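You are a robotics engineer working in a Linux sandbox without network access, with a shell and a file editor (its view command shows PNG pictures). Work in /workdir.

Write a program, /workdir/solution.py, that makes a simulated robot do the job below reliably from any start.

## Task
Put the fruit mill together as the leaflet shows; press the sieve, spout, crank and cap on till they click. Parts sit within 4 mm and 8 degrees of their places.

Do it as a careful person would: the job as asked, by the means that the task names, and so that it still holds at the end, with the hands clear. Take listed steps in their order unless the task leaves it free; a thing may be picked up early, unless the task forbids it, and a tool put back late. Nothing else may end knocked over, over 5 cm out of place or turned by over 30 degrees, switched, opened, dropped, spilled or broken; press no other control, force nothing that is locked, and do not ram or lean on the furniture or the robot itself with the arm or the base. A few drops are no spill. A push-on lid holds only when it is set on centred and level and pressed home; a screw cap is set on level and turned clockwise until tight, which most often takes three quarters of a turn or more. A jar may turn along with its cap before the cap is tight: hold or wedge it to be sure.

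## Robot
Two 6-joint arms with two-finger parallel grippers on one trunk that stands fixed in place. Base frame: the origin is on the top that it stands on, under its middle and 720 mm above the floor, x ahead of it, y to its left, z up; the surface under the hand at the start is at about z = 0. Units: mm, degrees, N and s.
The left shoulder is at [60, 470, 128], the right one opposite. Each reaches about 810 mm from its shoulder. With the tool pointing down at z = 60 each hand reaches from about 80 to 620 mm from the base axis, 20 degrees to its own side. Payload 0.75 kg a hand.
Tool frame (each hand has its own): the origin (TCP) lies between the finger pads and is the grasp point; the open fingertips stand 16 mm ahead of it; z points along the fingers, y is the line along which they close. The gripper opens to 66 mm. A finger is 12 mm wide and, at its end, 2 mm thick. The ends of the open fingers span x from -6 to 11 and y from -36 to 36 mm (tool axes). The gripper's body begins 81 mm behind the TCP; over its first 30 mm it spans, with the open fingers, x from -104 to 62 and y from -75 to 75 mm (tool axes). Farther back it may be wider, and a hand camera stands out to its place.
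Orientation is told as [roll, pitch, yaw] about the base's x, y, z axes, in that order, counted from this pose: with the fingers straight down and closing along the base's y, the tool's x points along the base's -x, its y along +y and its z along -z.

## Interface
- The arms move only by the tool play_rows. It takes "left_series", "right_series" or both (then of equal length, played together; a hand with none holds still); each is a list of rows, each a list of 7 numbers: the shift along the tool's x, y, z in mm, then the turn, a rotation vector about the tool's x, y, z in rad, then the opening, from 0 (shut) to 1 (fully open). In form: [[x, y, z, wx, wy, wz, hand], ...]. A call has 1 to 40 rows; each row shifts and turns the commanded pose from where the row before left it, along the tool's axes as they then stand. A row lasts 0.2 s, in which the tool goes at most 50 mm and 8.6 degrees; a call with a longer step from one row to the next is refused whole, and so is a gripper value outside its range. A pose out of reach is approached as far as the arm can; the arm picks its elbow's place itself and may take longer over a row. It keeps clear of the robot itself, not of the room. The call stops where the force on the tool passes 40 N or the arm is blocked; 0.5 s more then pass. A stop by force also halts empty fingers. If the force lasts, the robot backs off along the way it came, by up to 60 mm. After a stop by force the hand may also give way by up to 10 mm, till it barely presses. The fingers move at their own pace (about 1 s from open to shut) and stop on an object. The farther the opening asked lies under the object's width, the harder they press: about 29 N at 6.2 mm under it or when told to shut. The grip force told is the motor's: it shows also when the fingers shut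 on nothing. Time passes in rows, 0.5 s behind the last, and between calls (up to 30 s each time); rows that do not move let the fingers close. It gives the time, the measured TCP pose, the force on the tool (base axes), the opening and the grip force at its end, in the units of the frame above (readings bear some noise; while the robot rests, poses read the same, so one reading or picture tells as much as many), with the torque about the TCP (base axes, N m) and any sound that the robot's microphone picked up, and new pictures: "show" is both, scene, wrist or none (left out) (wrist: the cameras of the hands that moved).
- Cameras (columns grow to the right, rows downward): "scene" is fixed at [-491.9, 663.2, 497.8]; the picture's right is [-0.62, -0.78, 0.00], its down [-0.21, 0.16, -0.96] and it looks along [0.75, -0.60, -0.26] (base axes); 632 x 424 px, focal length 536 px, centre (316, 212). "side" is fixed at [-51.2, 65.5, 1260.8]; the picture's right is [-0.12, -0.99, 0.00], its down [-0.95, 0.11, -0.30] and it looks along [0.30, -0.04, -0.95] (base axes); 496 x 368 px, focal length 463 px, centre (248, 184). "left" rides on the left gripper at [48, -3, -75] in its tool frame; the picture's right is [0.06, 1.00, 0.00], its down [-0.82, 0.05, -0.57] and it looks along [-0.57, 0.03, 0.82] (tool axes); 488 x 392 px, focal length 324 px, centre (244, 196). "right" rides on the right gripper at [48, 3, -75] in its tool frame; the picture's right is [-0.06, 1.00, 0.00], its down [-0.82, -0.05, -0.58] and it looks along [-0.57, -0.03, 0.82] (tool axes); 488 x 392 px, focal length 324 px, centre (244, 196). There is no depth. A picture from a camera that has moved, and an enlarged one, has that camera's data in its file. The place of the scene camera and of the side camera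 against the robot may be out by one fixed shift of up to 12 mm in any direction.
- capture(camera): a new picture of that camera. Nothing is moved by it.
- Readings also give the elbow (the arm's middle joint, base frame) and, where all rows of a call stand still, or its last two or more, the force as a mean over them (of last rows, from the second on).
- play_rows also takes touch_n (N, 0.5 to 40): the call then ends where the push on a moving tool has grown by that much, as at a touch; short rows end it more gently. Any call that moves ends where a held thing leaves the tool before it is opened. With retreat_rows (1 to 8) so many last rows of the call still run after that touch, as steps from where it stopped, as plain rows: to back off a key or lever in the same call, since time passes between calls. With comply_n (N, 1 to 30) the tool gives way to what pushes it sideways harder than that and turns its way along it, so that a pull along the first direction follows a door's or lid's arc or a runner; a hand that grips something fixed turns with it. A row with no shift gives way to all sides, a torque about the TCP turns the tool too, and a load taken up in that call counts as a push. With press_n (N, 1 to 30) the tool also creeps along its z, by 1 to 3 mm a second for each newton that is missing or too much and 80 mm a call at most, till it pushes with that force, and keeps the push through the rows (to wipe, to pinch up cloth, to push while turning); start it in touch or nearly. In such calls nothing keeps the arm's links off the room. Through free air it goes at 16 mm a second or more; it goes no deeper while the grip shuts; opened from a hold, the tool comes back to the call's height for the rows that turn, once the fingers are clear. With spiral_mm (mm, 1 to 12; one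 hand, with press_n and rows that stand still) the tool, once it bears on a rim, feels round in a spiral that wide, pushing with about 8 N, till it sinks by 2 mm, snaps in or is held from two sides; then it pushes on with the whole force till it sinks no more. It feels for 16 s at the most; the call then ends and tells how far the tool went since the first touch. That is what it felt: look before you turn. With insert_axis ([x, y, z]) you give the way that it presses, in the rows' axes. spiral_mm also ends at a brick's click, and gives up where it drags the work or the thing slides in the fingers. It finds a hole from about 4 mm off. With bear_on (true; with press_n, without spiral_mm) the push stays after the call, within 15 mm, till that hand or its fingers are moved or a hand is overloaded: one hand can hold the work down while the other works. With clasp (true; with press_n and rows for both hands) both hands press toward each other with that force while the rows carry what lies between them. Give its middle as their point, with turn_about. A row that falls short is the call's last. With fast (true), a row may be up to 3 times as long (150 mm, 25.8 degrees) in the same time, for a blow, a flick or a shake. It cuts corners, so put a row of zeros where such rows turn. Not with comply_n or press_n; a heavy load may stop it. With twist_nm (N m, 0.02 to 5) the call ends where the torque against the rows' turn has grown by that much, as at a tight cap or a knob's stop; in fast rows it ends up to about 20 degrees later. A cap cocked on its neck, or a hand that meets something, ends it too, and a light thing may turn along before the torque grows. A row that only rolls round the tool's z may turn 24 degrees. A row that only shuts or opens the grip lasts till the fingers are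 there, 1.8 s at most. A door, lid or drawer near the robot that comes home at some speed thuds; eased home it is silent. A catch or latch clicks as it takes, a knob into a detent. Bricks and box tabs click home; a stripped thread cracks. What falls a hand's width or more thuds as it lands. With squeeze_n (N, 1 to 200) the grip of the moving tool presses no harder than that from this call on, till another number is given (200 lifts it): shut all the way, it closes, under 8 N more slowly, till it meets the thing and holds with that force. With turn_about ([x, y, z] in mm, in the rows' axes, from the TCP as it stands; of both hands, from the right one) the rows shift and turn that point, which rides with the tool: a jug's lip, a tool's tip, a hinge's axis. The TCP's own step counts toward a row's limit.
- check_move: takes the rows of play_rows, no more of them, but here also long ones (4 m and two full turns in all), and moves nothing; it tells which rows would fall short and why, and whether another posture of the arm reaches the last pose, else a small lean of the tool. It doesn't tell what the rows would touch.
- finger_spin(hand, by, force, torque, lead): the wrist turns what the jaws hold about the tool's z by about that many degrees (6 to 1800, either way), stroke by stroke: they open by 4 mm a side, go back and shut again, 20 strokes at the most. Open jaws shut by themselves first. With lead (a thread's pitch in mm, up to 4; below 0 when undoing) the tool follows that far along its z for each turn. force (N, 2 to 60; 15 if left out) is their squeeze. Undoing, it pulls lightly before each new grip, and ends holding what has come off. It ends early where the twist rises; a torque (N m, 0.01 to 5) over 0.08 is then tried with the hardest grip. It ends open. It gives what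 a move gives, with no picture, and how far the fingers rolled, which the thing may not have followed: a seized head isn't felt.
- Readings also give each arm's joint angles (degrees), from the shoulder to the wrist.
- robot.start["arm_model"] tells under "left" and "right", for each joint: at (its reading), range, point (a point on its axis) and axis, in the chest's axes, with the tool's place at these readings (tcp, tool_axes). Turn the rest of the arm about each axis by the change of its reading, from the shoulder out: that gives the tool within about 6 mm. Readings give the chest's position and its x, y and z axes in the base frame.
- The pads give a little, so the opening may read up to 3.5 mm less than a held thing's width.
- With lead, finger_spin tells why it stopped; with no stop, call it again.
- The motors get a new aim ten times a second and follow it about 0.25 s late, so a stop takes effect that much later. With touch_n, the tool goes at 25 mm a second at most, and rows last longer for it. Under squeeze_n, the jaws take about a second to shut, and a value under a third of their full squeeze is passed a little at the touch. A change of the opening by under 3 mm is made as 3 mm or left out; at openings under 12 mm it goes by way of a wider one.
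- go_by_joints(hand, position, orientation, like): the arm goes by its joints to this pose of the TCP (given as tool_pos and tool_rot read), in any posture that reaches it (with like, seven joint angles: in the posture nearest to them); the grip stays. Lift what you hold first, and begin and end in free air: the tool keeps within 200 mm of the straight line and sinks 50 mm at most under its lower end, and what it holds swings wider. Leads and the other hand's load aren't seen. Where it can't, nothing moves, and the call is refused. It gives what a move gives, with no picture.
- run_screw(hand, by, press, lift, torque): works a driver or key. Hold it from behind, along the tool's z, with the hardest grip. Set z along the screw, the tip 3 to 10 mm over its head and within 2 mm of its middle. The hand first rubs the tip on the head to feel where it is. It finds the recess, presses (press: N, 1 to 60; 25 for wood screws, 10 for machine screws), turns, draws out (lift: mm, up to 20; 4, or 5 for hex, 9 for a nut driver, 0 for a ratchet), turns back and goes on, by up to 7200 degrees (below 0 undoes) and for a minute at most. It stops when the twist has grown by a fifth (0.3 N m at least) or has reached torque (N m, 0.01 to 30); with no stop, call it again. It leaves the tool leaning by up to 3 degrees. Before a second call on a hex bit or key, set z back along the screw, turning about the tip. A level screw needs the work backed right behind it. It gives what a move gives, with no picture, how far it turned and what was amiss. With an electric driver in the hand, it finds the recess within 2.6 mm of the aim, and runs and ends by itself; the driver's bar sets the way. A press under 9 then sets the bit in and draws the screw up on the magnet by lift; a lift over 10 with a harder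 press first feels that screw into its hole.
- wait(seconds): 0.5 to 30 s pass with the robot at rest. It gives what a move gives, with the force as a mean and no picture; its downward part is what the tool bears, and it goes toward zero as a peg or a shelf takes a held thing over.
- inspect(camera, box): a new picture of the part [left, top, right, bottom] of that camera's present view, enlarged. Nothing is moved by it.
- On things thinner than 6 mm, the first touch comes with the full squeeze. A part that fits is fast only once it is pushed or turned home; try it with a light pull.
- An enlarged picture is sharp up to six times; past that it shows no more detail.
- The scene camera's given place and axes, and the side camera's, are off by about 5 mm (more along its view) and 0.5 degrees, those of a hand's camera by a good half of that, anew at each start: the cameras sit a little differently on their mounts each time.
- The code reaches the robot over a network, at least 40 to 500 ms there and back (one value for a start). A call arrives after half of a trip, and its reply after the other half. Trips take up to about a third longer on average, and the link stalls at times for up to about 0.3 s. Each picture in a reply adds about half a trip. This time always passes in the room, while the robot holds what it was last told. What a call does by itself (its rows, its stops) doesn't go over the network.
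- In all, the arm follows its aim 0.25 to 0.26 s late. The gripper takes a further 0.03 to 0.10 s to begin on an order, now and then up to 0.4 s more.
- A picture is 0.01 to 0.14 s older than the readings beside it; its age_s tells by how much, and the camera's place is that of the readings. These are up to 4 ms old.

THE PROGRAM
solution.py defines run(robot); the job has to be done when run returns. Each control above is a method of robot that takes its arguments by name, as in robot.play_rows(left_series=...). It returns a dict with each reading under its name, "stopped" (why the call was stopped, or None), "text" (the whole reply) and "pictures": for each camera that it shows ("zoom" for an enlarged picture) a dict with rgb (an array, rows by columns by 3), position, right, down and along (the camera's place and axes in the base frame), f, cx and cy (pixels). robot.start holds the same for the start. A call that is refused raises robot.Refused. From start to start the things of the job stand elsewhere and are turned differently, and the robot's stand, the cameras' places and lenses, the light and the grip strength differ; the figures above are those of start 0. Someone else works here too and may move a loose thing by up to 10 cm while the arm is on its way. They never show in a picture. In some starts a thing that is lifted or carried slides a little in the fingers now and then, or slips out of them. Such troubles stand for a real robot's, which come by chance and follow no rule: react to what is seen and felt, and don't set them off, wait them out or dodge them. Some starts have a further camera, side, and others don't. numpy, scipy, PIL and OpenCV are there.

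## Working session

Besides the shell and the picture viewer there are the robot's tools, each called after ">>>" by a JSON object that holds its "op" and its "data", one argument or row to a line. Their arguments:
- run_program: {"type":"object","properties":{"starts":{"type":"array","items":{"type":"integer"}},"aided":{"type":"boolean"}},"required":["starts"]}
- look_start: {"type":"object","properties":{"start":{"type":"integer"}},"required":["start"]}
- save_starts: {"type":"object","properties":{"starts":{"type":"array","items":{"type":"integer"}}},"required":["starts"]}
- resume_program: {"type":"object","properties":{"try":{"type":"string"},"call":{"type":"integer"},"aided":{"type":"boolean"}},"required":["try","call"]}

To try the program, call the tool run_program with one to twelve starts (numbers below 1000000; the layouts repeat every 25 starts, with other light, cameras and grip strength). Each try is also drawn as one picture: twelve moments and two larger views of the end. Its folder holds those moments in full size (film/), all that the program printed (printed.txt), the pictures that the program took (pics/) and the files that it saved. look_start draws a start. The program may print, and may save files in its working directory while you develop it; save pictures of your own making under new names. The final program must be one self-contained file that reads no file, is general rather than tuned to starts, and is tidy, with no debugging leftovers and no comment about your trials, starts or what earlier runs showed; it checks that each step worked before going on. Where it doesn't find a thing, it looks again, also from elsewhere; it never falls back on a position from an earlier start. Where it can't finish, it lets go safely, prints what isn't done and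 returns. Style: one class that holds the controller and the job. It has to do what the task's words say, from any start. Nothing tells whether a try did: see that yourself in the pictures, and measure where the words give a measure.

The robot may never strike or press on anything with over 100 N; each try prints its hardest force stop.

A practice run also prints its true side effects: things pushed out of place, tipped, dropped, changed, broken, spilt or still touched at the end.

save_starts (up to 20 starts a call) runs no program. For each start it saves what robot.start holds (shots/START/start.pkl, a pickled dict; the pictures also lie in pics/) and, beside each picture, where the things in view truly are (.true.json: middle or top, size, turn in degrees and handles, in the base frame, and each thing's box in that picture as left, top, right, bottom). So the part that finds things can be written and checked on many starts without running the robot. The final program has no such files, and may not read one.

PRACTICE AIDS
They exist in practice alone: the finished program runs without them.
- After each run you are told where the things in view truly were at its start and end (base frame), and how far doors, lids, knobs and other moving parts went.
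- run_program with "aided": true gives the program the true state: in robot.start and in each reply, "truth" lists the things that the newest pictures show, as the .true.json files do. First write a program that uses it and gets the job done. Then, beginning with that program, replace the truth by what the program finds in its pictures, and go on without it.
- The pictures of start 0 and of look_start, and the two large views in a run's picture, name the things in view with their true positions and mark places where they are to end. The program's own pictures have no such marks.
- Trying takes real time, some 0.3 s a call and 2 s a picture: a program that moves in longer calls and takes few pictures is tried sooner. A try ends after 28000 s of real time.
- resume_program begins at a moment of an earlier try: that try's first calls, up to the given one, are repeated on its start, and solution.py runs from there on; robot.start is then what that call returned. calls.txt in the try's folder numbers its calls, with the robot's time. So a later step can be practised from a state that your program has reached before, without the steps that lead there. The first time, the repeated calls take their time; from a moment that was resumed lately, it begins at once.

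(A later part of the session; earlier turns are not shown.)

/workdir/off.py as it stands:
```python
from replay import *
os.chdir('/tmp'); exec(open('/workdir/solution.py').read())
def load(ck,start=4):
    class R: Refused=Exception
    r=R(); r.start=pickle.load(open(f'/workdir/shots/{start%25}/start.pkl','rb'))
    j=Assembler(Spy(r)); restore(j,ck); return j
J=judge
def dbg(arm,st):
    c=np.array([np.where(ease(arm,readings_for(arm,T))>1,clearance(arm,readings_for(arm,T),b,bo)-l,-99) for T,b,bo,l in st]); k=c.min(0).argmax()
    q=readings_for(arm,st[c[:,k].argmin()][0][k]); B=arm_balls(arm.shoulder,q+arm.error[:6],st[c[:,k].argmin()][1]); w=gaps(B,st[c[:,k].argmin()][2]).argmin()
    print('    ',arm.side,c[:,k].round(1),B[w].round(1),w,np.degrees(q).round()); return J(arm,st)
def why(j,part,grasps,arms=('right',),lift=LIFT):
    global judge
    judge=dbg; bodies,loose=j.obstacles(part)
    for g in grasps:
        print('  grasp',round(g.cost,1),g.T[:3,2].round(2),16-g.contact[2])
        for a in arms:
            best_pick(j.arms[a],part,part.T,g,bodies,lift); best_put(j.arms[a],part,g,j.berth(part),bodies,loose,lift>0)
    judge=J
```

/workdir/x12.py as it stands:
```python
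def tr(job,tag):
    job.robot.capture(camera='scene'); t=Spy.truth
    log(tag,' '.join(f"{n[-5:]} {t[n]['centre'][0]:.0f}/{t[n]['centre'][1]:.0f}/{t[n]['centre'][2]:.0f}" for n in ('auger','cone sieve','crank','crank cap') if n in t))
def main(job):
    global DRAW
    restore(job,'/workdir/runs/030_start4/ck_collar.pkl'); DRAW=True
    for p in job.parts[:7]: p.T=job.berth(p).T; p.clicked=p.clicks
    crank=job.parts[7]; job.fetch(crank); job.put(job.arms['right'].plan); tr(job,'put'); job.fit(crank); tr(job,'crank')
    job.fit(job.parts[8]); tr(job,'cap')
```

```bash
cd /workdir; wc -l src/* devtail.py build.py x12.py off.py; cat build.py; cat src/a_geom.py
```

```text
   238 src/a_geom.py
   213 src/b_vision.py
   159 src/b_vision2.py
   199 src/c_things.py
   198 src/d_arm.py
   225 src/e_plans.py
   249 src/f_job.py
   368 src/g_job.py
   101 devtail.py
     6 build.py
     9 x12.py
    19 off.py
  1984 total
import sys,glob
src=''.join(open(f).read() for f in sorted(glob.glob('/workdir/src/[a-y]_*.py')))
if len(sys.argv)>1: src+=open('/workdir/devtail.py').read()+open(sys.argv[1]).read()
else: src+=open('/workdir/src/z_run.py').read()
compile(src,'solution.py','exec')
open('/workdir/solution.py','w').write(src)
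import re
import time
from types import SimpleNamespace as Bag

import cv2
import numpy as np
from scipy.spatial import ConvexHull
from scipy.spatial.transform import Rotation

# ---------------------------------------------------------------- rigid motions
EX, EY, EZ = np.eye(3)


def vec(*values):
    return np.array(values, float)


def unit(v):
    v = np.asarray(v, float)
    return v / np.maximum(np.linalg.norm(v, axis=-1, keepdims=True), 1e-12)


def norm(v):
    return float(np.linalg.norm(v))


def rotation(rotvec):
    return cv2.Rodrigues(np.asarray(rotvec, float))[0]


def rotvec(R):
    return Rotation.from_matrix(R).as_rotvec()


def about(axis, degrees):
    return rotation(unit(axis) * np.radians(degrees))


def angle(a, b):
    return float(np.degrees(np.arctan2(norm(np.cross(a, b)), np.dot(a, b))))


def swing(a, b):
    """The least rotation that takes direction a to direction b."""
    axis = np.cross(a, b)
    return about(axis if norm(axis) > 1e-9 else np.cross(a, EX + 0.3 * EY), angle(a, b))


def pose(p=(0, 0, 0), R=None):
    T = np.eye(4)
    T[:3, 3] = p
    if R is not None:
        T[:3, :3] = R
    return T


def inverse(T):
    return pose(-T[:3, :3].T @ T[:3, 3], T[:3, :3].T)


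def apply(T, points):
    return np.asarray(points, float) @ T[:3, :3].T + T[:3, 3]


def nudge(step, pivot):
    """The motion that turns by step[3:] (rad) about pivot and shifts by step[:3]."""
    R = rotation(step[3:])
    return pose(pivot + step[:3] - R @ pivot, R)


def nudge_between(A, B, pivot):
    """The step for which nudge(step, pivot) @ A is B."""
    D = B @ inverse(A)
    return np.r_[apply(D, pivot) - pivot, rotvec(D[:3, :3])]


def cross(a, b):
    a, b = np.broadcast_arrays(a, b)
    return np.stack([a[..., 1] * b[..., 2] - a[..., 2] * b[..., 1], a[..., 2] * b[..., 0] - a[..., 0] * b[..., 2],
                     a[..., 0] * b[..., 1] - a[..., 1] * b[..., 0]], -1)


def dots(a, b):
    return np.einsum('...i,...i', a, b)


# ---------------------------------------------------------------- solids and the edges that they show
def lathe(profile, at=None, weight=1.0):
    """A solid of revolution round z. Profile: (r, z[, edge weight]), anticlockwise in the r-z plane."""
    at = np.eye(4) if at is None else at
    rz = np.array([p[:2] for p in profile], float)
    closed = np.allclose(rz[0], rz[-1])
    run = unit(np.diff(rz, axis=0))
    normal = np.c_[run[:, 1], -run[:, 0]]
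    rims = []
    for i in range(0 if closed else 1, len(rz) - 1):
        w = weight * (profile[i][2] if len(profile[i]) > 2 else 1.0)
        r, z = rz[i]
        if w <= 0 or r <= 0:
            continue
        count = 4 * int(4.3 + r * 0.61)
        a = (np.arange(count) + 0.37 * i) * 2 * np.pi / count
        out = np.c_[np.cos(a), np.sin(a), 0 * a]
        n1, n2 = (out * n[0] + EZ * n[1] for n in (normal[i - 1], normal[i]))
        convex = run[i - 1, 0] * run[i, 1] - run[i - 1, 1] * run[i, 0] > 0
        rims.append(np.c_[out * r + EZ * z, cross(EZ, out), n1, n2, np.tile([convex, 0, w], (count, 1))])
    walls = []
    for i in range(len(run)):
        length = norm(rz[i + 1] - rz[i])
        if normal[i, 0] > 0.3 and length > 2.4:
            count = int(length / 2.63) + 1
            for t in (np.arange(count) + 0.5) / count:
                walls.append(np.r_[rz[i] + t * (rz[i + 1] - rz[i]), normal[i], weight])
    middle = (rz[:, 1].min() + rz[:, 1].max()) / 2
    return Bag(kind='lathe', at=at, back=inverse(at), rz=rz, rims=np.vstack(rims) if rims else np.zeros((0, 15)),
               walls=np.array(walls).reshape(-1, 5), centre=apply(at, EZ * middle),
               radius=np.hypot(rz[:, 0], rz[:, 1] - middle).max())


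def hull(points, weight=1.0, fillet=0.0, spacing=4.1, at=None):
    """A convex solid; its edges may be rounded."""
    at = np.eye(4) if at is None else at
    points = np.asarray(points, float)
    h = ConvexHull(points)
    rims = {}
    for f, (simplex, others) in enumerate(zip(h.simplices, h.neighbors)):
        for k, g in enumerate(others):
            i, j = sorted(np.delete(simplex, k))
            n1, n2 = sorted((h.equations[f, :3], h.equations[g, :3]), key=lambda n: tuple(n.round(3)))
            if n1 @ n2 < 0.94 and weight > 0:
                count = int(norm(points[j] - points[i]) / spacing) + 1
                t = (np.arange(count)[:, None] + 0.5) / count
                core = points[i] + t * (points[j] - points[i]) - fillet * (n1 + n2) / (1 + n1 @ n2)
                rest = np.r_[unit(points[j] - points[i]), n1, n2, 1, fillet, weight]
                rims[i, j] = np.c_[core, np.tile(rest, (count, 1))]
    planes = np.unique(h.equations.round(6), axis=0)
    planes[:, 3] += 0.5 * fillet
    centre = (points.min(0) + points.max(0)) / 2
    return Bag(kind='hull', at=at, back=inverse(at), planes=planes, points=points,
               rims=np.vstack([rims[k] for k in sorted(rims)]) if rims else np.zeros((0, 15)),
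               centre=apply(at, centre), radius=np.linalg.norm(points - centre, axis=1).max())


def block(xs, ys, zs, **options):
    return hull([(x, y, z) for x in xs for y in ys for z in zs], **options)


def cord(points, radius, weight=1.0):
    """A round bead laid along a curve."""
    points = np.asarray(points, float)
    centre = points.mean(0)
    return Bag(kind='cord', at=np.eye(4), back=np.eye(4), points=points, run=unit(np.gradient(points, axis=0)),
               r=np.broadcast_to(radius, len(points)), weight=weight, rims=np.zeros((0, 15)), centre=centre,
               radius=np.linalg.norm(points - centre, axis=1).max() + np.max(radius))


def outline(solid, eye):
    """Points, tangents, weights (0 where turned away) and outward normals (0 on creases) of edges seen from eye."""
    eye = apply(solid.back, eye)
    e = solid.rims
    P, T, n1, n2 = e[:, :3], e[:, 3:6], e[:, 6:9], e[:, 9:12]
    sight = unit(eye - P)
    f1, f2 = dots(n1, sight) > 0, dots(n2, sight) > 0
    limb = (f1 != f2) & (e[:, 12] > 0)
    side = unit(cross(T, sight))
    side *= np.sign(dots(side, n1 + n2))[:, None]
    P = P + e[:, 13:14] * np.where(limb[:, None], side, unit(n1 + n2))
    found = [(P, T, e[:, 14] * ((f1 & f2) | limb), side * limb[:, None])]
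    if solid.kind == 'lathe' and len(solid.walls):
        r, z, nr, nz, w = solid.walls.T
        c = (r - nz * (eye[2] - z) / nr) / max(np.hypot(eye[0], eye[1]), 1e-6)
        for sign in (1, -1):
            a = np.arctan2(eye[1], eye[0]) + sign * np.arccos(np.clip(c, -1, 1))
            co, si = np.cos(a), np.sin(a)
            found.append((np.c_[r * co, r * si, z], np.c_[-nz * co, -nz * si, nr], w * (abs(c) < 0.98),
                          np.c_[nr * co, nr * si, nz]))
    if solid.kind == 'cord':
        sight = unit(eye - solid.points)
        side = unit(cross(solid.run, sight))
        for sign in (1, -1):
            found.append((solid.points + sign * side * solid.r[:, None], solid.run,
                          solid.weight * (abs(dots(sight, solid.run)) < 0.93), sign * side))
    P, T, W, N = (np.concatenate(x) for x in zip(*found))
    R = solid.at[:3, :3].T
    return apply(solid.at, P), T @ R, W, N @ R


def shades(solid, points, eye):
    """Which of the points the solid hides from eye."""
    hidden = np.zeros(len(points), bool)
    way = eye - points
    t = np.clip(dots(solid.centre - points, way) / dots(way, way), 0, 1)
    near = np.flatnonzero(np.linalg.norm(points + t[:, None] * way - solid.centre, axis=1) < solid.radius)
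    if not len(near):
        return hidden
    P = apply(solid.back, points[near])
    D = apply(solid.back, eye) - P
    with np.errstate(all='ignore'):
        if solid.kind == 'hull':
            height = P @ solid.planes[:, :3].T + solid.planes[:, 3]
            rate = D @ solid.planes[:, :3].T
            t = -height / rate
            enter = np.where(rate < 0, t, 0).max(1).clip(0)
            leave = np.where(rate > 0, t, 1).min(1).clip(None, 1)
            hidden[near] = enter < leave
        elif solid.kind == 'cord':
            D = unit(D)
            along = solid.points @ D.T - dots(P, D)
            square = dots(solid.points, solid.points)[:, None] - 2 * solid.points @ P.T + dots(P, P) - along ** 2
            hidden[near] = ((along > 0) & (square < solid.r[:, None] ** 2)).any(0)
        else:
            (r0, z0), (r1, z1) = solid.rz[:-1].T[:, :, None], solid.rz[1:].T[:, :, None]
            flat = abs(z1 - z0) < 1e-6
            slope = np.where(flat, 0, (r1 - r0) / (z1 - z0))
            pp, pd, dd = dots(P[:, :2], P[:, :2]), dots(P[:, :2], D[:, :2]), dots(D[:, :2], D[:, :2])
            r, dr = r0 + slope * (P[:, 2] - z0), slope * D[:, 2]
            a, b = dd - dr * dr, pd - r * dr
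            root = np.sqrt(b * b - a * (pp - r * r))
            t = (z0 - P[:, 2]) / D[:, 2]
            square = pp + 2 * t * pd + t * t * dd
            hit = flat & (t > 0) & (t < 1) & ((square - r0 * r0) * (square - r1 * r1) < 0)
            for t in ((-b + root) / a, (-b - root) / a):
                z = P[:, 2] + t * D[:, 2]
                hit |= ~flat & (t > 0) & (t < 1) & ((z - z0) * (z - z1) <= 0)
            hidden[near] = hit.any(0)
    return hidden


def concealed(bodies, points, eye):
    """Which of the points lie behind any of the bodies, given as (solids, pose)."""
    hidden = np.zeros(len(points), bool)
    for solids, T in bodies:
        back = inverse(T)
        P, e = apply(back, points), apply(back, eye)
        for solid in solids:
            rest = np.flatnonzero(~hidden)
            hidden[rest] = shades(solid, P[rest], e)
    return hidden
```

```bash
cd /workdir; cat src/c_things.py src/d_arm.py
```

```text
# ---------------------------------------------------------------- the things of the job (mm)
# Mill frame: origin on the table under the column, x toward the mouth. A part's z is its axis.
AXIS_HEIGHT = 104.9
BOARD = 7.2
LEVEL = about(EY, 90)
CRADLED = np.array([[0, 0, 1], [-1, 0, 0], [0, -1, 0.0]])


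def sleeve(outer, inner, z0, z1, **options):
    return lathe([(inner, z0), (outer, z0), (outer, z1), (inner, z1), (inner, z0)], **options)


def ring_on_board(outer, inner, top, x, y):
    return lathe([(outer + 1, BOARD), (outer, BOARD, 0.5), (outer, top), (inner, top), (inner, BOARD, 0.5),
                  (inner - 1, BOARD)], pose((x, y, 0)))


def patch(xs, ys, z):
    return np.array([(x, y, z) for x in xs for y in ys], float)


def band(radius, zs, count=6):
    return np.array([(radius * np.cos(a), radius * np.sin(a), z) for z in zs
                     for a in np.arange(count) * 2 * np.pi / count])


def make_thing(name, solids, colours, **facts):
    """Colours: for each tint, points inside the thing's outline ('bare' for points outside its wood)."""
    corners = np.vstack([apply(s.at, band(r, [z], 24)) for s in solids if s.kind == 'lathe' for r, z in s.rz]
                        + [s.points for s in solids if s.kind != 'lathe'])
    middle = (corners.min(0) + corners.max(0)) / 2
    known = dict(shell=solids, T=None, place=None, cradle=None, done=False, halo=len(colours) == 1,
                 round=all(s.kind == 'cord' or (s.kind == 'lathe' and not s.at[:2, 3].any()) for s in solids))
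    return Bag(**{**known, **facts}, name=name, solids=solids, colours=colours, corners=corners, middle=middle,
               radius=np.linalg.norm(corners - middle, axis=1).max())


def make_mill():
    solids = [block((-47.8, 202.1), (-55.8, 55.8), (0, BOARD), fillet=1.0),
              block((-32.9, 32.9), (-40, 40), (4.2, 13.1), fillet=0.8, spacing=3.1),
              lathe([(30, 13.1), (23.8, 13.1), (12.6, 39.2, 0), (12.6, 87)]),
              lathe([(5.3, -28.2), (22.9, -28.2), (22.9, 30.7, 0.5), (27.8, 30.7), (27.8, 34.9), (22.9, 34.9, 0.5),
                     (22.9, 52), (18.8, 52), (17.1, 50.3), (17.1, -17.5, 0), (5.3, -17.5, 0), (5.3, -28.2)],
                    pose((0, 0, AXIS_HEIGHT), LEVEL)),
              lathe([(21, 117), (21, 152), (16.6, 152), (16.3, 151.7), (16.3, 129)], pose((8.1, 0, 0))),
              ring_on_board(35.3, 31.9, 11, 88.1, 0), ring_on_board(27.3, 24.1, 11, 165.2, 0)]
    solids += [lathe([(4.1, 13.1), (4.1, 13.8, 0.5), (0, 13.8)], pose((x, y, 0))) for x in (-24, 24) for y in (-31, 31)]
    steel = np.vstack([patch((-20, 20), (-25, 25), 13), patch([0], [0], 45), patch([0], [0], 70),
                       patch((-15, 10, 35), [0], AXIS_HEIGHT), patch([8], [0], 135)])
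    bare = np.vstack([patch(range(-30, 200, 45), (-74, 74), 0), patch([220], (-35, 0, 35), 0)])
    return make_thing('mill', solids, dict(wood=patch(range(50, 200, 28), (-44, 0, 44), BOARD), steel=steel, bare=bare))


def make_rack():
    cradles = [(-42.3, -33.5, -127.5, 15.3, 31.7), (13, 20.8, -127.5, 15.3, 31.7), (-93.5, -84.7, -47.5, 19.4, 17),
               (-18.1, -10.3, -47.5, 13.4, 33.3), (36, 53.6, -47.5, 14.9, 29.7), (-25, -15.4, 27.5, 13, 34.2),
               (-34.9, -25.1, 107.5, 12.1, 33.9), (73.2, 82.8, 112.3, 12.2, 33.8), (27.1, 63, 47.4, 12.1, 34.1),
               (-81, -70.8, 42.5, 18.9, 18.2)]
    solids = [block((-105, 105), (-152.5, 152.5), (0, BOARD), fillet=1.0, spacing=5.3)]
    solids += [block((x0, x1), (y - half, y + half), (5, top), weight=0.5, spacing=3.3)
               for x0, x1, y, half, top in cradles]
    wood = np.vstack([patch((-90, -30, 30, 90), (-92, 0, 140), BOARD), patch((-90, 10, 90), (75,), BOARD)])
    bare = np.vstack([patch((-122, 122), (-120, -60, 0, 60, 120), 0), patch((-70, 0, 70), (-172, 172), 0)])
    return make_thing('rack', solids, dict(wood=wood, bare=bare, white=patch((-30, 0, 30, 60), [-127.5], 40),
                                           red=patch((42, 56), [-47.5], 40), steel=patch((-80, -50), [-47.5], 40)))


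def make_holder():
    solids = [block((-44.8, 44.8), (-79.6, 79.6), (0, BOARD), fillet=1.0),
              ring_on_board(22, 16.3, 21.4, 0, 35.5), ring_on_board(17, 12, 21.4, 0, -50)]
    bare = np.vstack([patch((-60, 60), (-60, 0, 60), 0), patch((-25, 25), (-95, 95), 0)])
    return make_thing('holder', solids, dict(wood=patch((-32, 0, 32), (-68, -22, 10, 68), BOARD), bare=bare))


def make_leaflet():
    sheet = hull([(x + back, y, z) for x, z in ((-96.8, 4.8), (54.4, 265)) for y in (-210.6, 210.6)
                  for back in (0, 1.5)], spacing=7.3)
    stand = hull([(x, y, z) for x, z in ((-99, 0), (55, 267), (98, 0)) for y in (-211, 211)])
    white = np.vstack([patch([-96.8 + 151.2 * t], np.linspace(-203, 203, 8), 4.8 + 260.2 * t) for t in (0.02, 0.25, 0.5)])
    dull = np.vstack([patch([-115], np.linspace(-200, 200, 6), 0), patch([-85], (-232, 232), 0)])
    return make_thing('leaflet', [sheet], dict(white=white, dull=dull), shell=[stand])


def make_parts():
    """The parts in the leaflet's order, with their places on the mill and in the rack."""
    def upright(x, z):
        return pose((x, 0, z))

    def on_axis(x):
        return pose((x, 0, AXIS_HEIGHT), LEVEL)

    def in_rack(x, y):
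        return pose((x, y, 40), CRADLED)

    z = np.linspace(6.2, 131.5, 260)
    turn, r = 2 * np.pi * (z - 11.4) / 12.09, np.interp(z, (70.9, 137.5), (14.85, 4.7))
    shaft = [(0, -49.2), (3.9, -49.2, 0), (4.9, -48.2), (4.9, 0), (16.7, 0)]
    return [
        make_thing('bowl', [lathe([(0, 0), (28.7, 0, 0.5), (31.4, 9.7, 0), (40.8, 30, 0), (42, 48.4), (38.7, 48.4),
                                   (38.3, 30, 0), (27.1, 9.7, 0), (27.1, 4.2, 0.5), (0, 4.2)])],
                   dict(blue=np.vstack([band(22, [6]), band(36, [42])])), place=upright(88.1, BOARD)),
        make_thing('cup', [lathe([(0, 0), (20.8, 0, 0.5), (26, 51.1), (22.7, 51.1), (19.4, 2.8, 0.5), (0, 2.8)])],
                   dict(yellow=band(18, (6, 45))), place=upright(165.2, BOARD)),
        make_thing('auger', [lathe(shaft + [(16.7, 5.1), (12.6, 5.1, 0), (12.6, 74.2, 0), (5, 137.5), (0, 137.5)]),
                             cord(np.c_[r * np.cos(turn), r * np.sin(turn), z], 2.0, 0.6)],
                   dict(white=band(7, (5, 40, 75, 110), 3)), place=on_axis(-17.5), cradle=in_rack(-46.1, -127.5),
                   shell=[lathe(shaft + [(16.7, 72), (6, 137.5), (0, 137.5)])]),
        make_thing('seal', [sleeve(27.8, 24.3, 0, 5.9)], dict(rust=band(26, [3], 14)), place=on_axis(34.9),
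                   cradle=in_rack(-78.1, 42.5)),
        make_thing('sieve', [lathe([(24.9, 0), (27.9, 0), (27.9, 13.8), (21.5, 13.8, 0.5), (13.1, 72.8, 0.5),
                                    (15.9, 72.8), (15.9, 76), (12.5, 76, 0.5), (12.5, 88.4), (5.1, 88.4), (5.1, 76, 0),
                                    (17.6, 10.7), (24.9, 10.7, 0.5), (24.9, 0)])],
                   dict(steel=band(9, (7, 30, 55, 80), 3)), place=on_axis(41.2), cradle=in_rack(-95.4, -47.5)),
        make_thing('spout', [lathe([(13, 0), (15.6, 0), (15.6, 21.9, 0.4), (11.7, 36), (9.1, 36), (13, 21.9, 0), (13, 0)])],
                   dict(red=band(10, (5, 28), 4)), place=on_axis(117.2), cradle=in_rack(31.9, -47.5)),
        make_thing('collar', [sleeve(11.7, 6.4, 0, 12.2)], dict(brass=band(8.5, [6])), place=on_axis(-40.4),
                   cradle=in_rack(-26.2, 27.5)),
        make_thing('crank', [sleeve(11, 5.4, 0, 14.1), block((8, 66.7), (-6.8, 6.8), (1, 7), fillet=0.5, spacing=2.7),
                             lathe([(0, -48.3), (7.8, -48.3, 0.6), (10.8, -45.3, 0.6), (10.8, -1.4, 0.6), (7.8, 1.6, 0.6),
                                    (0, 1.6)], pose((65.2, 0, 0)))],
                   dict(brown=band(4, (-38, -24, -10), 3) + 65.2 * EX, steel=patch((0, 20, 40), [0], 4)),
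                   place=on_axis(-54.5), cradle=in_rack(71.2, 112.4)),
        make_thing('cap', [lathe([(0, 0), (8.7, 0, 0.6), (10.6, 1.9, 0.6), (10.6, 17.8), (5.3, 17.8), (5.3, 5, 0), (0, 5)])],
                   dict(black=band(6, (5, 13), 4)), place=on_axis(-72.3), cradle=in_rack(-38.9, 107.5)),
        make_thing('hopper', [lathe([(12.5, 0), (15.4, 0), (15.4, 20.4, 0.5), (21, 20.4), (21, 21.2, 0), (47.2, 58.1, 0.5),
                                     (47.2, 74.4), (43.6, 74.4), (43.6, 58.5, 0.4), (12.4, 24.2), (12.5, 0)])],
                   dict(white=np.vstack([band(28, [42]), band(41, [68])])), place=upright(8.1, 131.6)),
        make_thing('pusher', [lathe([(0, 0), (10.6, 0), (10.6, 18, 0.3), (17.5, 18, 0.5), (17.5, 23.3, 0.7), (7.2, 23.3, 0.3),
                                     (7.2, 78.8, 0.3), (12.3, 82.5, 0.5), (12.3, 94.1, 0.5), (9.4, 97.4, 0.5), (0, 97.4)])],
                   dict(red=np.vstack([band(6, (8, 21, 88), 3), band(0, (35, 50, 65), 1)])), place=upright(8.1, 142)),
    ]


# ---------------------------------------------------------------- distances, for keeping clear
def distance_to(solid, points):
    """The signed distance of points from a solid (a little short near a hull's corners)."""
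    P = apply(solid.back, points)
    if solid.kind == 'hull':
        return (P @ solid.planes[:, :3].T + solid.planes[:, 3]).max(1)
    r, z = np.hypot(P[:, 0], P[:, 1]), P[:, 2]
    (r0, z0), (dr, dz) = solid.rz[:-1].T[:, :, None], np.diff(solid.rz, axis=0).T[:, :, None]
    t = (((r - r0) * dr + (z - z0) * dz) / (dr * dr + dz * dz)).clip(0, 1)
    distance = np.hypot(r - r0 - t * dr, z - z0 - t * dz).min(0)
    t = (z - z0) / np.where(dz == 0, 1e-9, dz)
    inside = (((z > z0) != (z > z0 + dz)) & (r0 + t * dr > r)).sum(0) % 2 == 1
    return np.where(inside, -distance, distance)


def gaps(balls, bodies, most=40.0, table=True):
    """The free distance between each ball (x, y, z, radius) and the table or the bodies."""
    flat = balls.reshape(-1, 4)
    free = np.minimum(flat[:, 2] - flat[:, 3] if table else np.full(len(flat), np.inf), most)
    for solids, T in bodies:
        centres = apply(T, [s.centre for s in solids])
        middle = centres.mean(0)
        extent = max(norm(c - middle) + s.radius for c, s in zip(centres, solids))
        close = np.flatnonzero(np.linalg.norm(flat[:, :3] - middle, axis=1) - flat[:, 3] < extent + most)
        P, radius = apply(inverse(T), flat[close, :3]), flat[close, 3]
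        for solid in solids:
            near = np.flatnonzero(np.linalg.norm(P - solid.centre, axis=1) - radius - solid.radius < free[close])
            if len(near):
                free[close[near]] = np.minimum(free[close[near]], distance_to(solid, P[near]) - radius[near])
    return free.reshape(balls.shape[:-1])


def moved(T, balls):
    """Balls carried by one pose or by a stack of them."""
    centres = balls[:, :3] @ np.swapaxes(T[..., :3, :3], -1, -2) + T[..., None, :3, 3]
    return np.concatenate([centres, np.broadcast_to(balls[:, 3:], centres.shape[:-1] + (1,))], -1)


def balls_of(thing):
    """Small balls spread over a thing's skin."""
    cells = {}
    for solid in thing.shell:
        if solid.kind == 'lathe':
            rz = np.vstack([np.linspace(a, b, int(norm(b - a) / 8) + 2) for a, b in zip(solid.rz[:-1], solid.rz[1:])])
            points = apply(solid.at, np.vstack([band(max(r - 3, 0), [z], int(r * 0.6) + 1) for r, z in rz]))
        else:
            points = solid.rims[:, :3]
        cells.update({tuple((p // 7).astype(int)): p for p in points})
    return np.c_[list(cells.values()), np.full(len(cells), 3.0)]


def resting_turns(part):
    """For each way in which a part can lie on the table, upright first, its turns."""
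    centre = balls_of(part)[:, :3].mean(0)
    hull_of = ConvexHull(part.corners)
    ways = []
    for plane in hull_of.equations:
        foot = centre - (plane[:3] @ centre + plane[3]) * plane[:3]
        if (hull_of.equations[:, :3] @ foot + hull_of.equations[:, 3]).max() < 0.05:
            down = vec(np.hypot(*plane[:2]), 0, plane[2]) if part.round else plane[:3]
            if all(angle(down, other) > 10 for other in ways):
                ways.append(down)
    return [[about(EZ, yaw) @ swing(down, -EZ) for yaw in ([0] if part.round and abs(down[2]) > 0.99 else range(0, 360, 15))]
            for down in sorted(ways, key=lambda down: down[2])]


# ---------------------------------------------------------------- the arms (lengths in mm, joints in rad)
SIDES = ('right', 'left')
DOWN = np.diag([-1.0, 1, -1])
FLANGE = np.array([[0, 0, 1], [0, 1, 0], [-1, 0, 0.0]])
UPPER_ARM, FOREARM, HAND = vec(60, 0, 300), 300.0, 199.7
RANGES = dict(right=np.radians([[-62, -100, 20, -168, 10, -168], [76, 66, 174, 168, 123, 168]]),
              left=np.radians([[-76, -100, 20, -168, 10, -168], [62, 66, 174, 168, 123, 168]]))
FINGERTIP = vec(3, 0, 16)
WIDEST = 66.0
SLACK = np.radians([0.05, 0.8, 0.4, 0.05, 0.1, 0])  # how far friction keeps each joint behind its command
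STIFFNESS = vec(2.3, 2.8, 4.5, 0.8, 1.5, 0.4) * np.degrees(1000)  # N mm / rad
SHAKE = np.radians([0, 0, 0, 0, 0, 1.5])  # a flick of the wrist makes the motors take up a small change of aim


def turned(axis, a):
    c, s = np.cos(a), np.sin(a)
    i, j = (axis + 1) % 3, (axis + 2) % 3
    R = np.zeros(np.shape(a) + (3, 3))
    R[..., axis, axis], R[..., i, i], R[..., j, j], R[..., j, i], R[..., i, j] = 1, c, c, s, -s
    return R


def chain(shoulder, q):
    """The tool's pose, and a point and the direction of each joint's axis. q may be a stack."""
    q = np.moveaxis(np.asarray(q, float), -1, 0)
    R1 = turned(2, q[0])
    R2 = R1 @ turned(1, q[1])
    R3 = R2 @ turned(1, q[2] - np.pi / 2)
    R5 = R3 @ turned(0, q[3]) @ turned(1, q[4])
    elbow = shoulder + R2 @ UPPER_ARM
    wrist = elbow + FOREARM * R3[..., 0]
    T = np.zeros(q.shape[1:] + (4, 4))
    T[..., :3, :3], T[..., :3, 3], T[..., 3, 3] = R5 @ turned(0, q[5]) @ FLANGE, wrist + HAND * R5[..., 0], 1
    base = shoulder + 0 * elbow
    return (T, np.stack([base, base, elbow, wrist, wrist, wrist], -2),
            np.stack([R1[..., 2], R1[..., 1], R1[..., 1], R3[..., 0], R5[..., 1], R5[..., 0]], -2))


def joints_for(shoulder, T):
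    """The joint angles for a pose or a stack of poses; the arm is stretched where it can't reach."""
    w = T[..., :3, 3] - HAND * T[..., :3, 2] - shoulder
    a, b, crook = norm(UPPER_ARM), FOREARM, np.arctan2(UPPER_ARM[0], UPPER_ARM[2])
    d = np.linalg.norm(w, axis=-1).clip(10, a + b - 1e-3)
    q0 = np.arctan2(w[..., 1], w[..., 0])
    q1 = np.arctan2(np.hypot(w[..., 0], w[..., 1]), w[..., 2]) - np.arccos((a * a + d * d - b * b) / (2 * a * d)) - crook
    q2 = np.pi - np.arccos((a * a + b * b - d * d) / (2 * a * b)) + crook
    W = np.swapaxes(turned(2, q0) @ turned(1, q1 + q2 - np.pi / 2), -1, -2) @ T[..., :3, :3] @ FLANGE.T
    return np.stack([q0, q1, q2, np.arctan2(W[..., 1, 0], -W[..., 2, 0]), np.arccos(W[..., 0, 0].clip(-1, 1)),
                     np.arctan2(W[..., 0, 1], W[..., 0, 2])], -1)


def jacobian(shoulder, q, point):
    """The shift of a point on the tool, and the tool's turn, for each joint."""
    _, points, axes = chain(shoulder, q)
    return np.c_[cross(axes, point - points), axes].T


def ease(arm, q):
    """How far the joints are from their limits, in degrees."""
    lowest, highest = RANGES[arm.side]
    return np.degrees(np.minimum(q - lowest, highest - q).min(-1))


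def heading(yaw, tilt=0.0):
    """The tool's axes with the camera facing yaw, the fingers tilted that way from straight down."""
    return about(EZ, yaw) @ about(EY, -tilt) @ DOWN


def read_pose(reply, side):
    R = Rotation.from_euler('xyz', reply[side + '_tool_rot'], degrees=True).as_matrix()
    return pose(reply[side + '_tool_pos'], R @ DOWN)


def between(A, B, share):
    step = nudge_between(A, B, A[:3, 3])
    return nudge(step * share, A[:3, 3]) @ A


def finger_hull(gap, sign, sections, swell=0.0, **options):
    """Sections: z, the two ends in x, and the inner and outer face from where the fingertip lies."""
    tip = gap / 2 - 1.3 * (1 - gap / WIDEST)
    return hull([(x, sign * (tip + y), z + swell) for z, x0, x1, y0, y1 in sections
                 for x in (x0 - swell, x1 + swell) for y in (y0 - swell, y1 + swell)], **options)


FINGER_END = [(16, -1.8, 8.2, 0.3, 1.9), (-28, -18.3, 16.9, 5.1, 22.8)]
FINGER_ROOT = [FINGER_END[1], (-40, -27, 27, 6, 27), (-52, -27, 27, 7, 27), (-72, -20, 20, 7, 27)]


def hand_balls(gap):
    """Balls that fill the gripper, in the tool frame."""
    sections = np.array(FINGER_END + FINGER_ROOT[1:])[::-1]
    balls = []
    for z in (15.2, 13.3, 11, 8, 4.5, 0, -5, -11, -18, -26, -35, -46, -60):
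        x0, x1, y0, y1 = (np.interp(z, sections[:, 0], column) for column in sections.T[1:])
        r = (y1 - y0) / 2
        for x in np.linspace(x0 + r, x1 - r, 4 if z > -6 else 3):
            balls += [(x, sign * (gap / 2 + y0 + r - 0.3), z, r) for sign in (1, -1)]
    balls += [(x, y, -86, 14) for x in (-8, 8) for y in range(-64, 65, 16)]
    balls += [(53, 0, -83, 11), (35, 0, -86, 6), (-10, 0, -115, 30), (-100, 0, -114, 27), (-78, 0, -121, 27),
              (-52, 0, -124, 16), (0, 0, -155, 36), (0, 0, -200, 40)]
    return np.array(balls, float)


def arm_balls(shoulder, q, carried):
    """Balls that fill the arm's links and what rides on the tool."""
    T, points, _ = chain(shoulder, q)
    base, elbow, wrist = (points[..., k, None, :] for k in (0, 2, 3))
    links = np.concatenate([base + (elbow - base) * np.linspace(0.7, 1, 3)[:, None],
                            elbow + (wrist - elbow) * np.linspace(0.15, 0.85, 6)[:, None]], -2)
    return np.concatenate([moved(T, carried), np.concatenate([links, 0 * links[..., :1] + 38], -1)], -2)


def make_arm(side, start):
    aim = read_pose(start, side)
    shoulder = np.add(start['chest position'], start['arm_model'][side]['point'][1])
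    return Bag(side=side, shoulder=shoulder, aim=aim, q=joints_for(shoulder, aim), opening=1.0, gap=WIDEST,
               mount=inverse(aim) @ make_view(start['pictures'][side]).T, error=np.zeros(12),
               expected=np.zeros(12), spread=np.r_[np.radians([1.5, 1.5, 1.5, 4, 4, 4]), [3] * 3, [0.006] * 3],
               lag=np.zeros(6), force=np.zeros(3), load=None, grip=None, grasp=None, plan=None, refuge=None, sure=True)


def tool_pose(arm, q=None):
    """Where the tool truly is, as far as known. The first six errors are those of the joints' readings."""
    return chain(arm.shoulder, (arm.q if q is None else q) + arm.error[:6])[0]


def camera_pose(arm, q):
    """The last six errors are those of the camera's mount, about the fingertips."""
    return tool_pose(arm, q) @ nudge(arm.error[6:], FINGERTIP) @ arm.mount


def readings_for(arm, T):
    return joints_for(arm.shoulder, T) - arm.error[:6]


def drag(arm, T, way):
    """The force that the joints' friction sets against a shift of the tool."""
    return abs(readings_for(arm, shifted(T, way)) - readings_for(arm, T)) @ (SLACK * STIFFNESS)


def calibrate(arms, sightings, mill):
    """Fits the arms' errors to what the hand cameras saw of the mill; returns the mill's pose."""
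    spread = np.concatenate([arms[side].spread for side in SIDES])
    for _ in range(6):
        away = np.concatenate([arms[side].error - arms[side].expected for side in SIDES])
        H, pull = np.diag(np.r_[spread ** -2, 1e-6, 1e-6, 1e-2]), np.r_[-away / spread ** 2, 0, 0, 0]
        for seen in sightings:
            arm, first = arms[seen.side], 12 * SIDES.index(seen.side)
            pivot, tool = apply(mill, seen.pivot), tool_pose(arm, seen.q)
            miss = nudge_between(mill, camera_pose(arm, seen.q) @ seen.relative, pivot)
            J = np.zeros((6, 27))
            J[:, first:first + 6] = jacobian(arm.shoulder, seen.q + arm.error[:6], pivot)
            J[:3, first + 6:first + 9] = tool[:3, :3]
            J[:, first + 9:first + 12] = np.c_[cross(tool[:3, :3].T, pivot - apply(tool, FINGERTIP)), tool[:3, :3].T].T
            J[:, 24:] = -np.c_[np.r_[EX, 0 * EZ], np.r_[EY, 0 * EZ], np.r_[np.cross(EZ, pivot - mill[:3, 3]), EZ]]
            W = seen.weight / (1 + miss @ seen.weight @ miss / 25)
            H += J.T @ W @ J
            pull -= J.T @ W @ miss
        step = np.linalg.solve(H, pull)
        for k, side in enumerate(SIDES):
            arms[side].error = arms[side].error + step[12 * k:12 * k + 12]
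        mill = nudge(np.r_[step[24:26], 0, 0, 0, step[26]], mill[:3, 3]) @ mill
    return mill


def place_view(arm, view):
    """Gives a hand camera's view the pose that the arm's present errors imply, and marks the fingers in it."""
    view.T = camera_pose(arm, view.q)
    view.hand = [([finger_hull(view.gap, sign, sections, 0.5, weight=0) for sign in (1, -1)
                   for sections in (FINGER_END, FINGER_ROOT)], tool_pose(arm, view.q))]
    mask = np.zeros(view.rgb.shape[:2], np.uint8)
    for solid in view.hand[0][0]:
        uv = project(view, apply(view.hand[0][1], solid.points))[0]
        cv2.fillConvexPoly(mask, cv2.convexHull(uv.clip(-9999, 9999).round().astype(np.int32)), 1)
    view.mask = cv2.dilate(mask, np.ones((5, 5), np.uint8)) > 0


def find_fingers(arm, views):
    """Measures where the camera sits against the open fingers."""
    solids = [finger_hull(WIDEST, sign, FINGER_END, spacing=1.13) for sign in (1, -1)]
    plain = [Bag(**{**vars(view), 'T': arm.mount, 'mask': None, 'hand': [], 'maps': {}}) for view in views]
    found = match(plain, Bag(solids=solids), np.eye(4), stiffness(4, 0.02), reach=28, scales=(0.95, 1, 1.05), pivot=FINGERTIP)
    if found.score > 0.25:
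        arm.error[6:9] = arm.expected[6:9] = FINGERTIP - found.pivot
        arm.spread[6:9] = (0.3, 0.3, 0.5)
    return found.score


def sighting(arm, view, found):
    """What a view tells of the mill's pose against its camera, allowing for play in the arm."""
    lever = np.eye(6)
    lever[:3, 3:] = cross(np.eye(3), found.pivot - view.T[:3, 3]).T
    doubt = np.linalg.inv(found.H / 4 + stiffness(50, 10)) + lever @ np.linalg.inv(stiffness(0.6, 0.12)) @ lever.T
    return Bag(side=arm.side, q=view.q, relative=inverse(view.T) @ found.T, pivot=apply(inverse(found.T), found.pivot),
               weight=np.linalg.inv(doubt))
```

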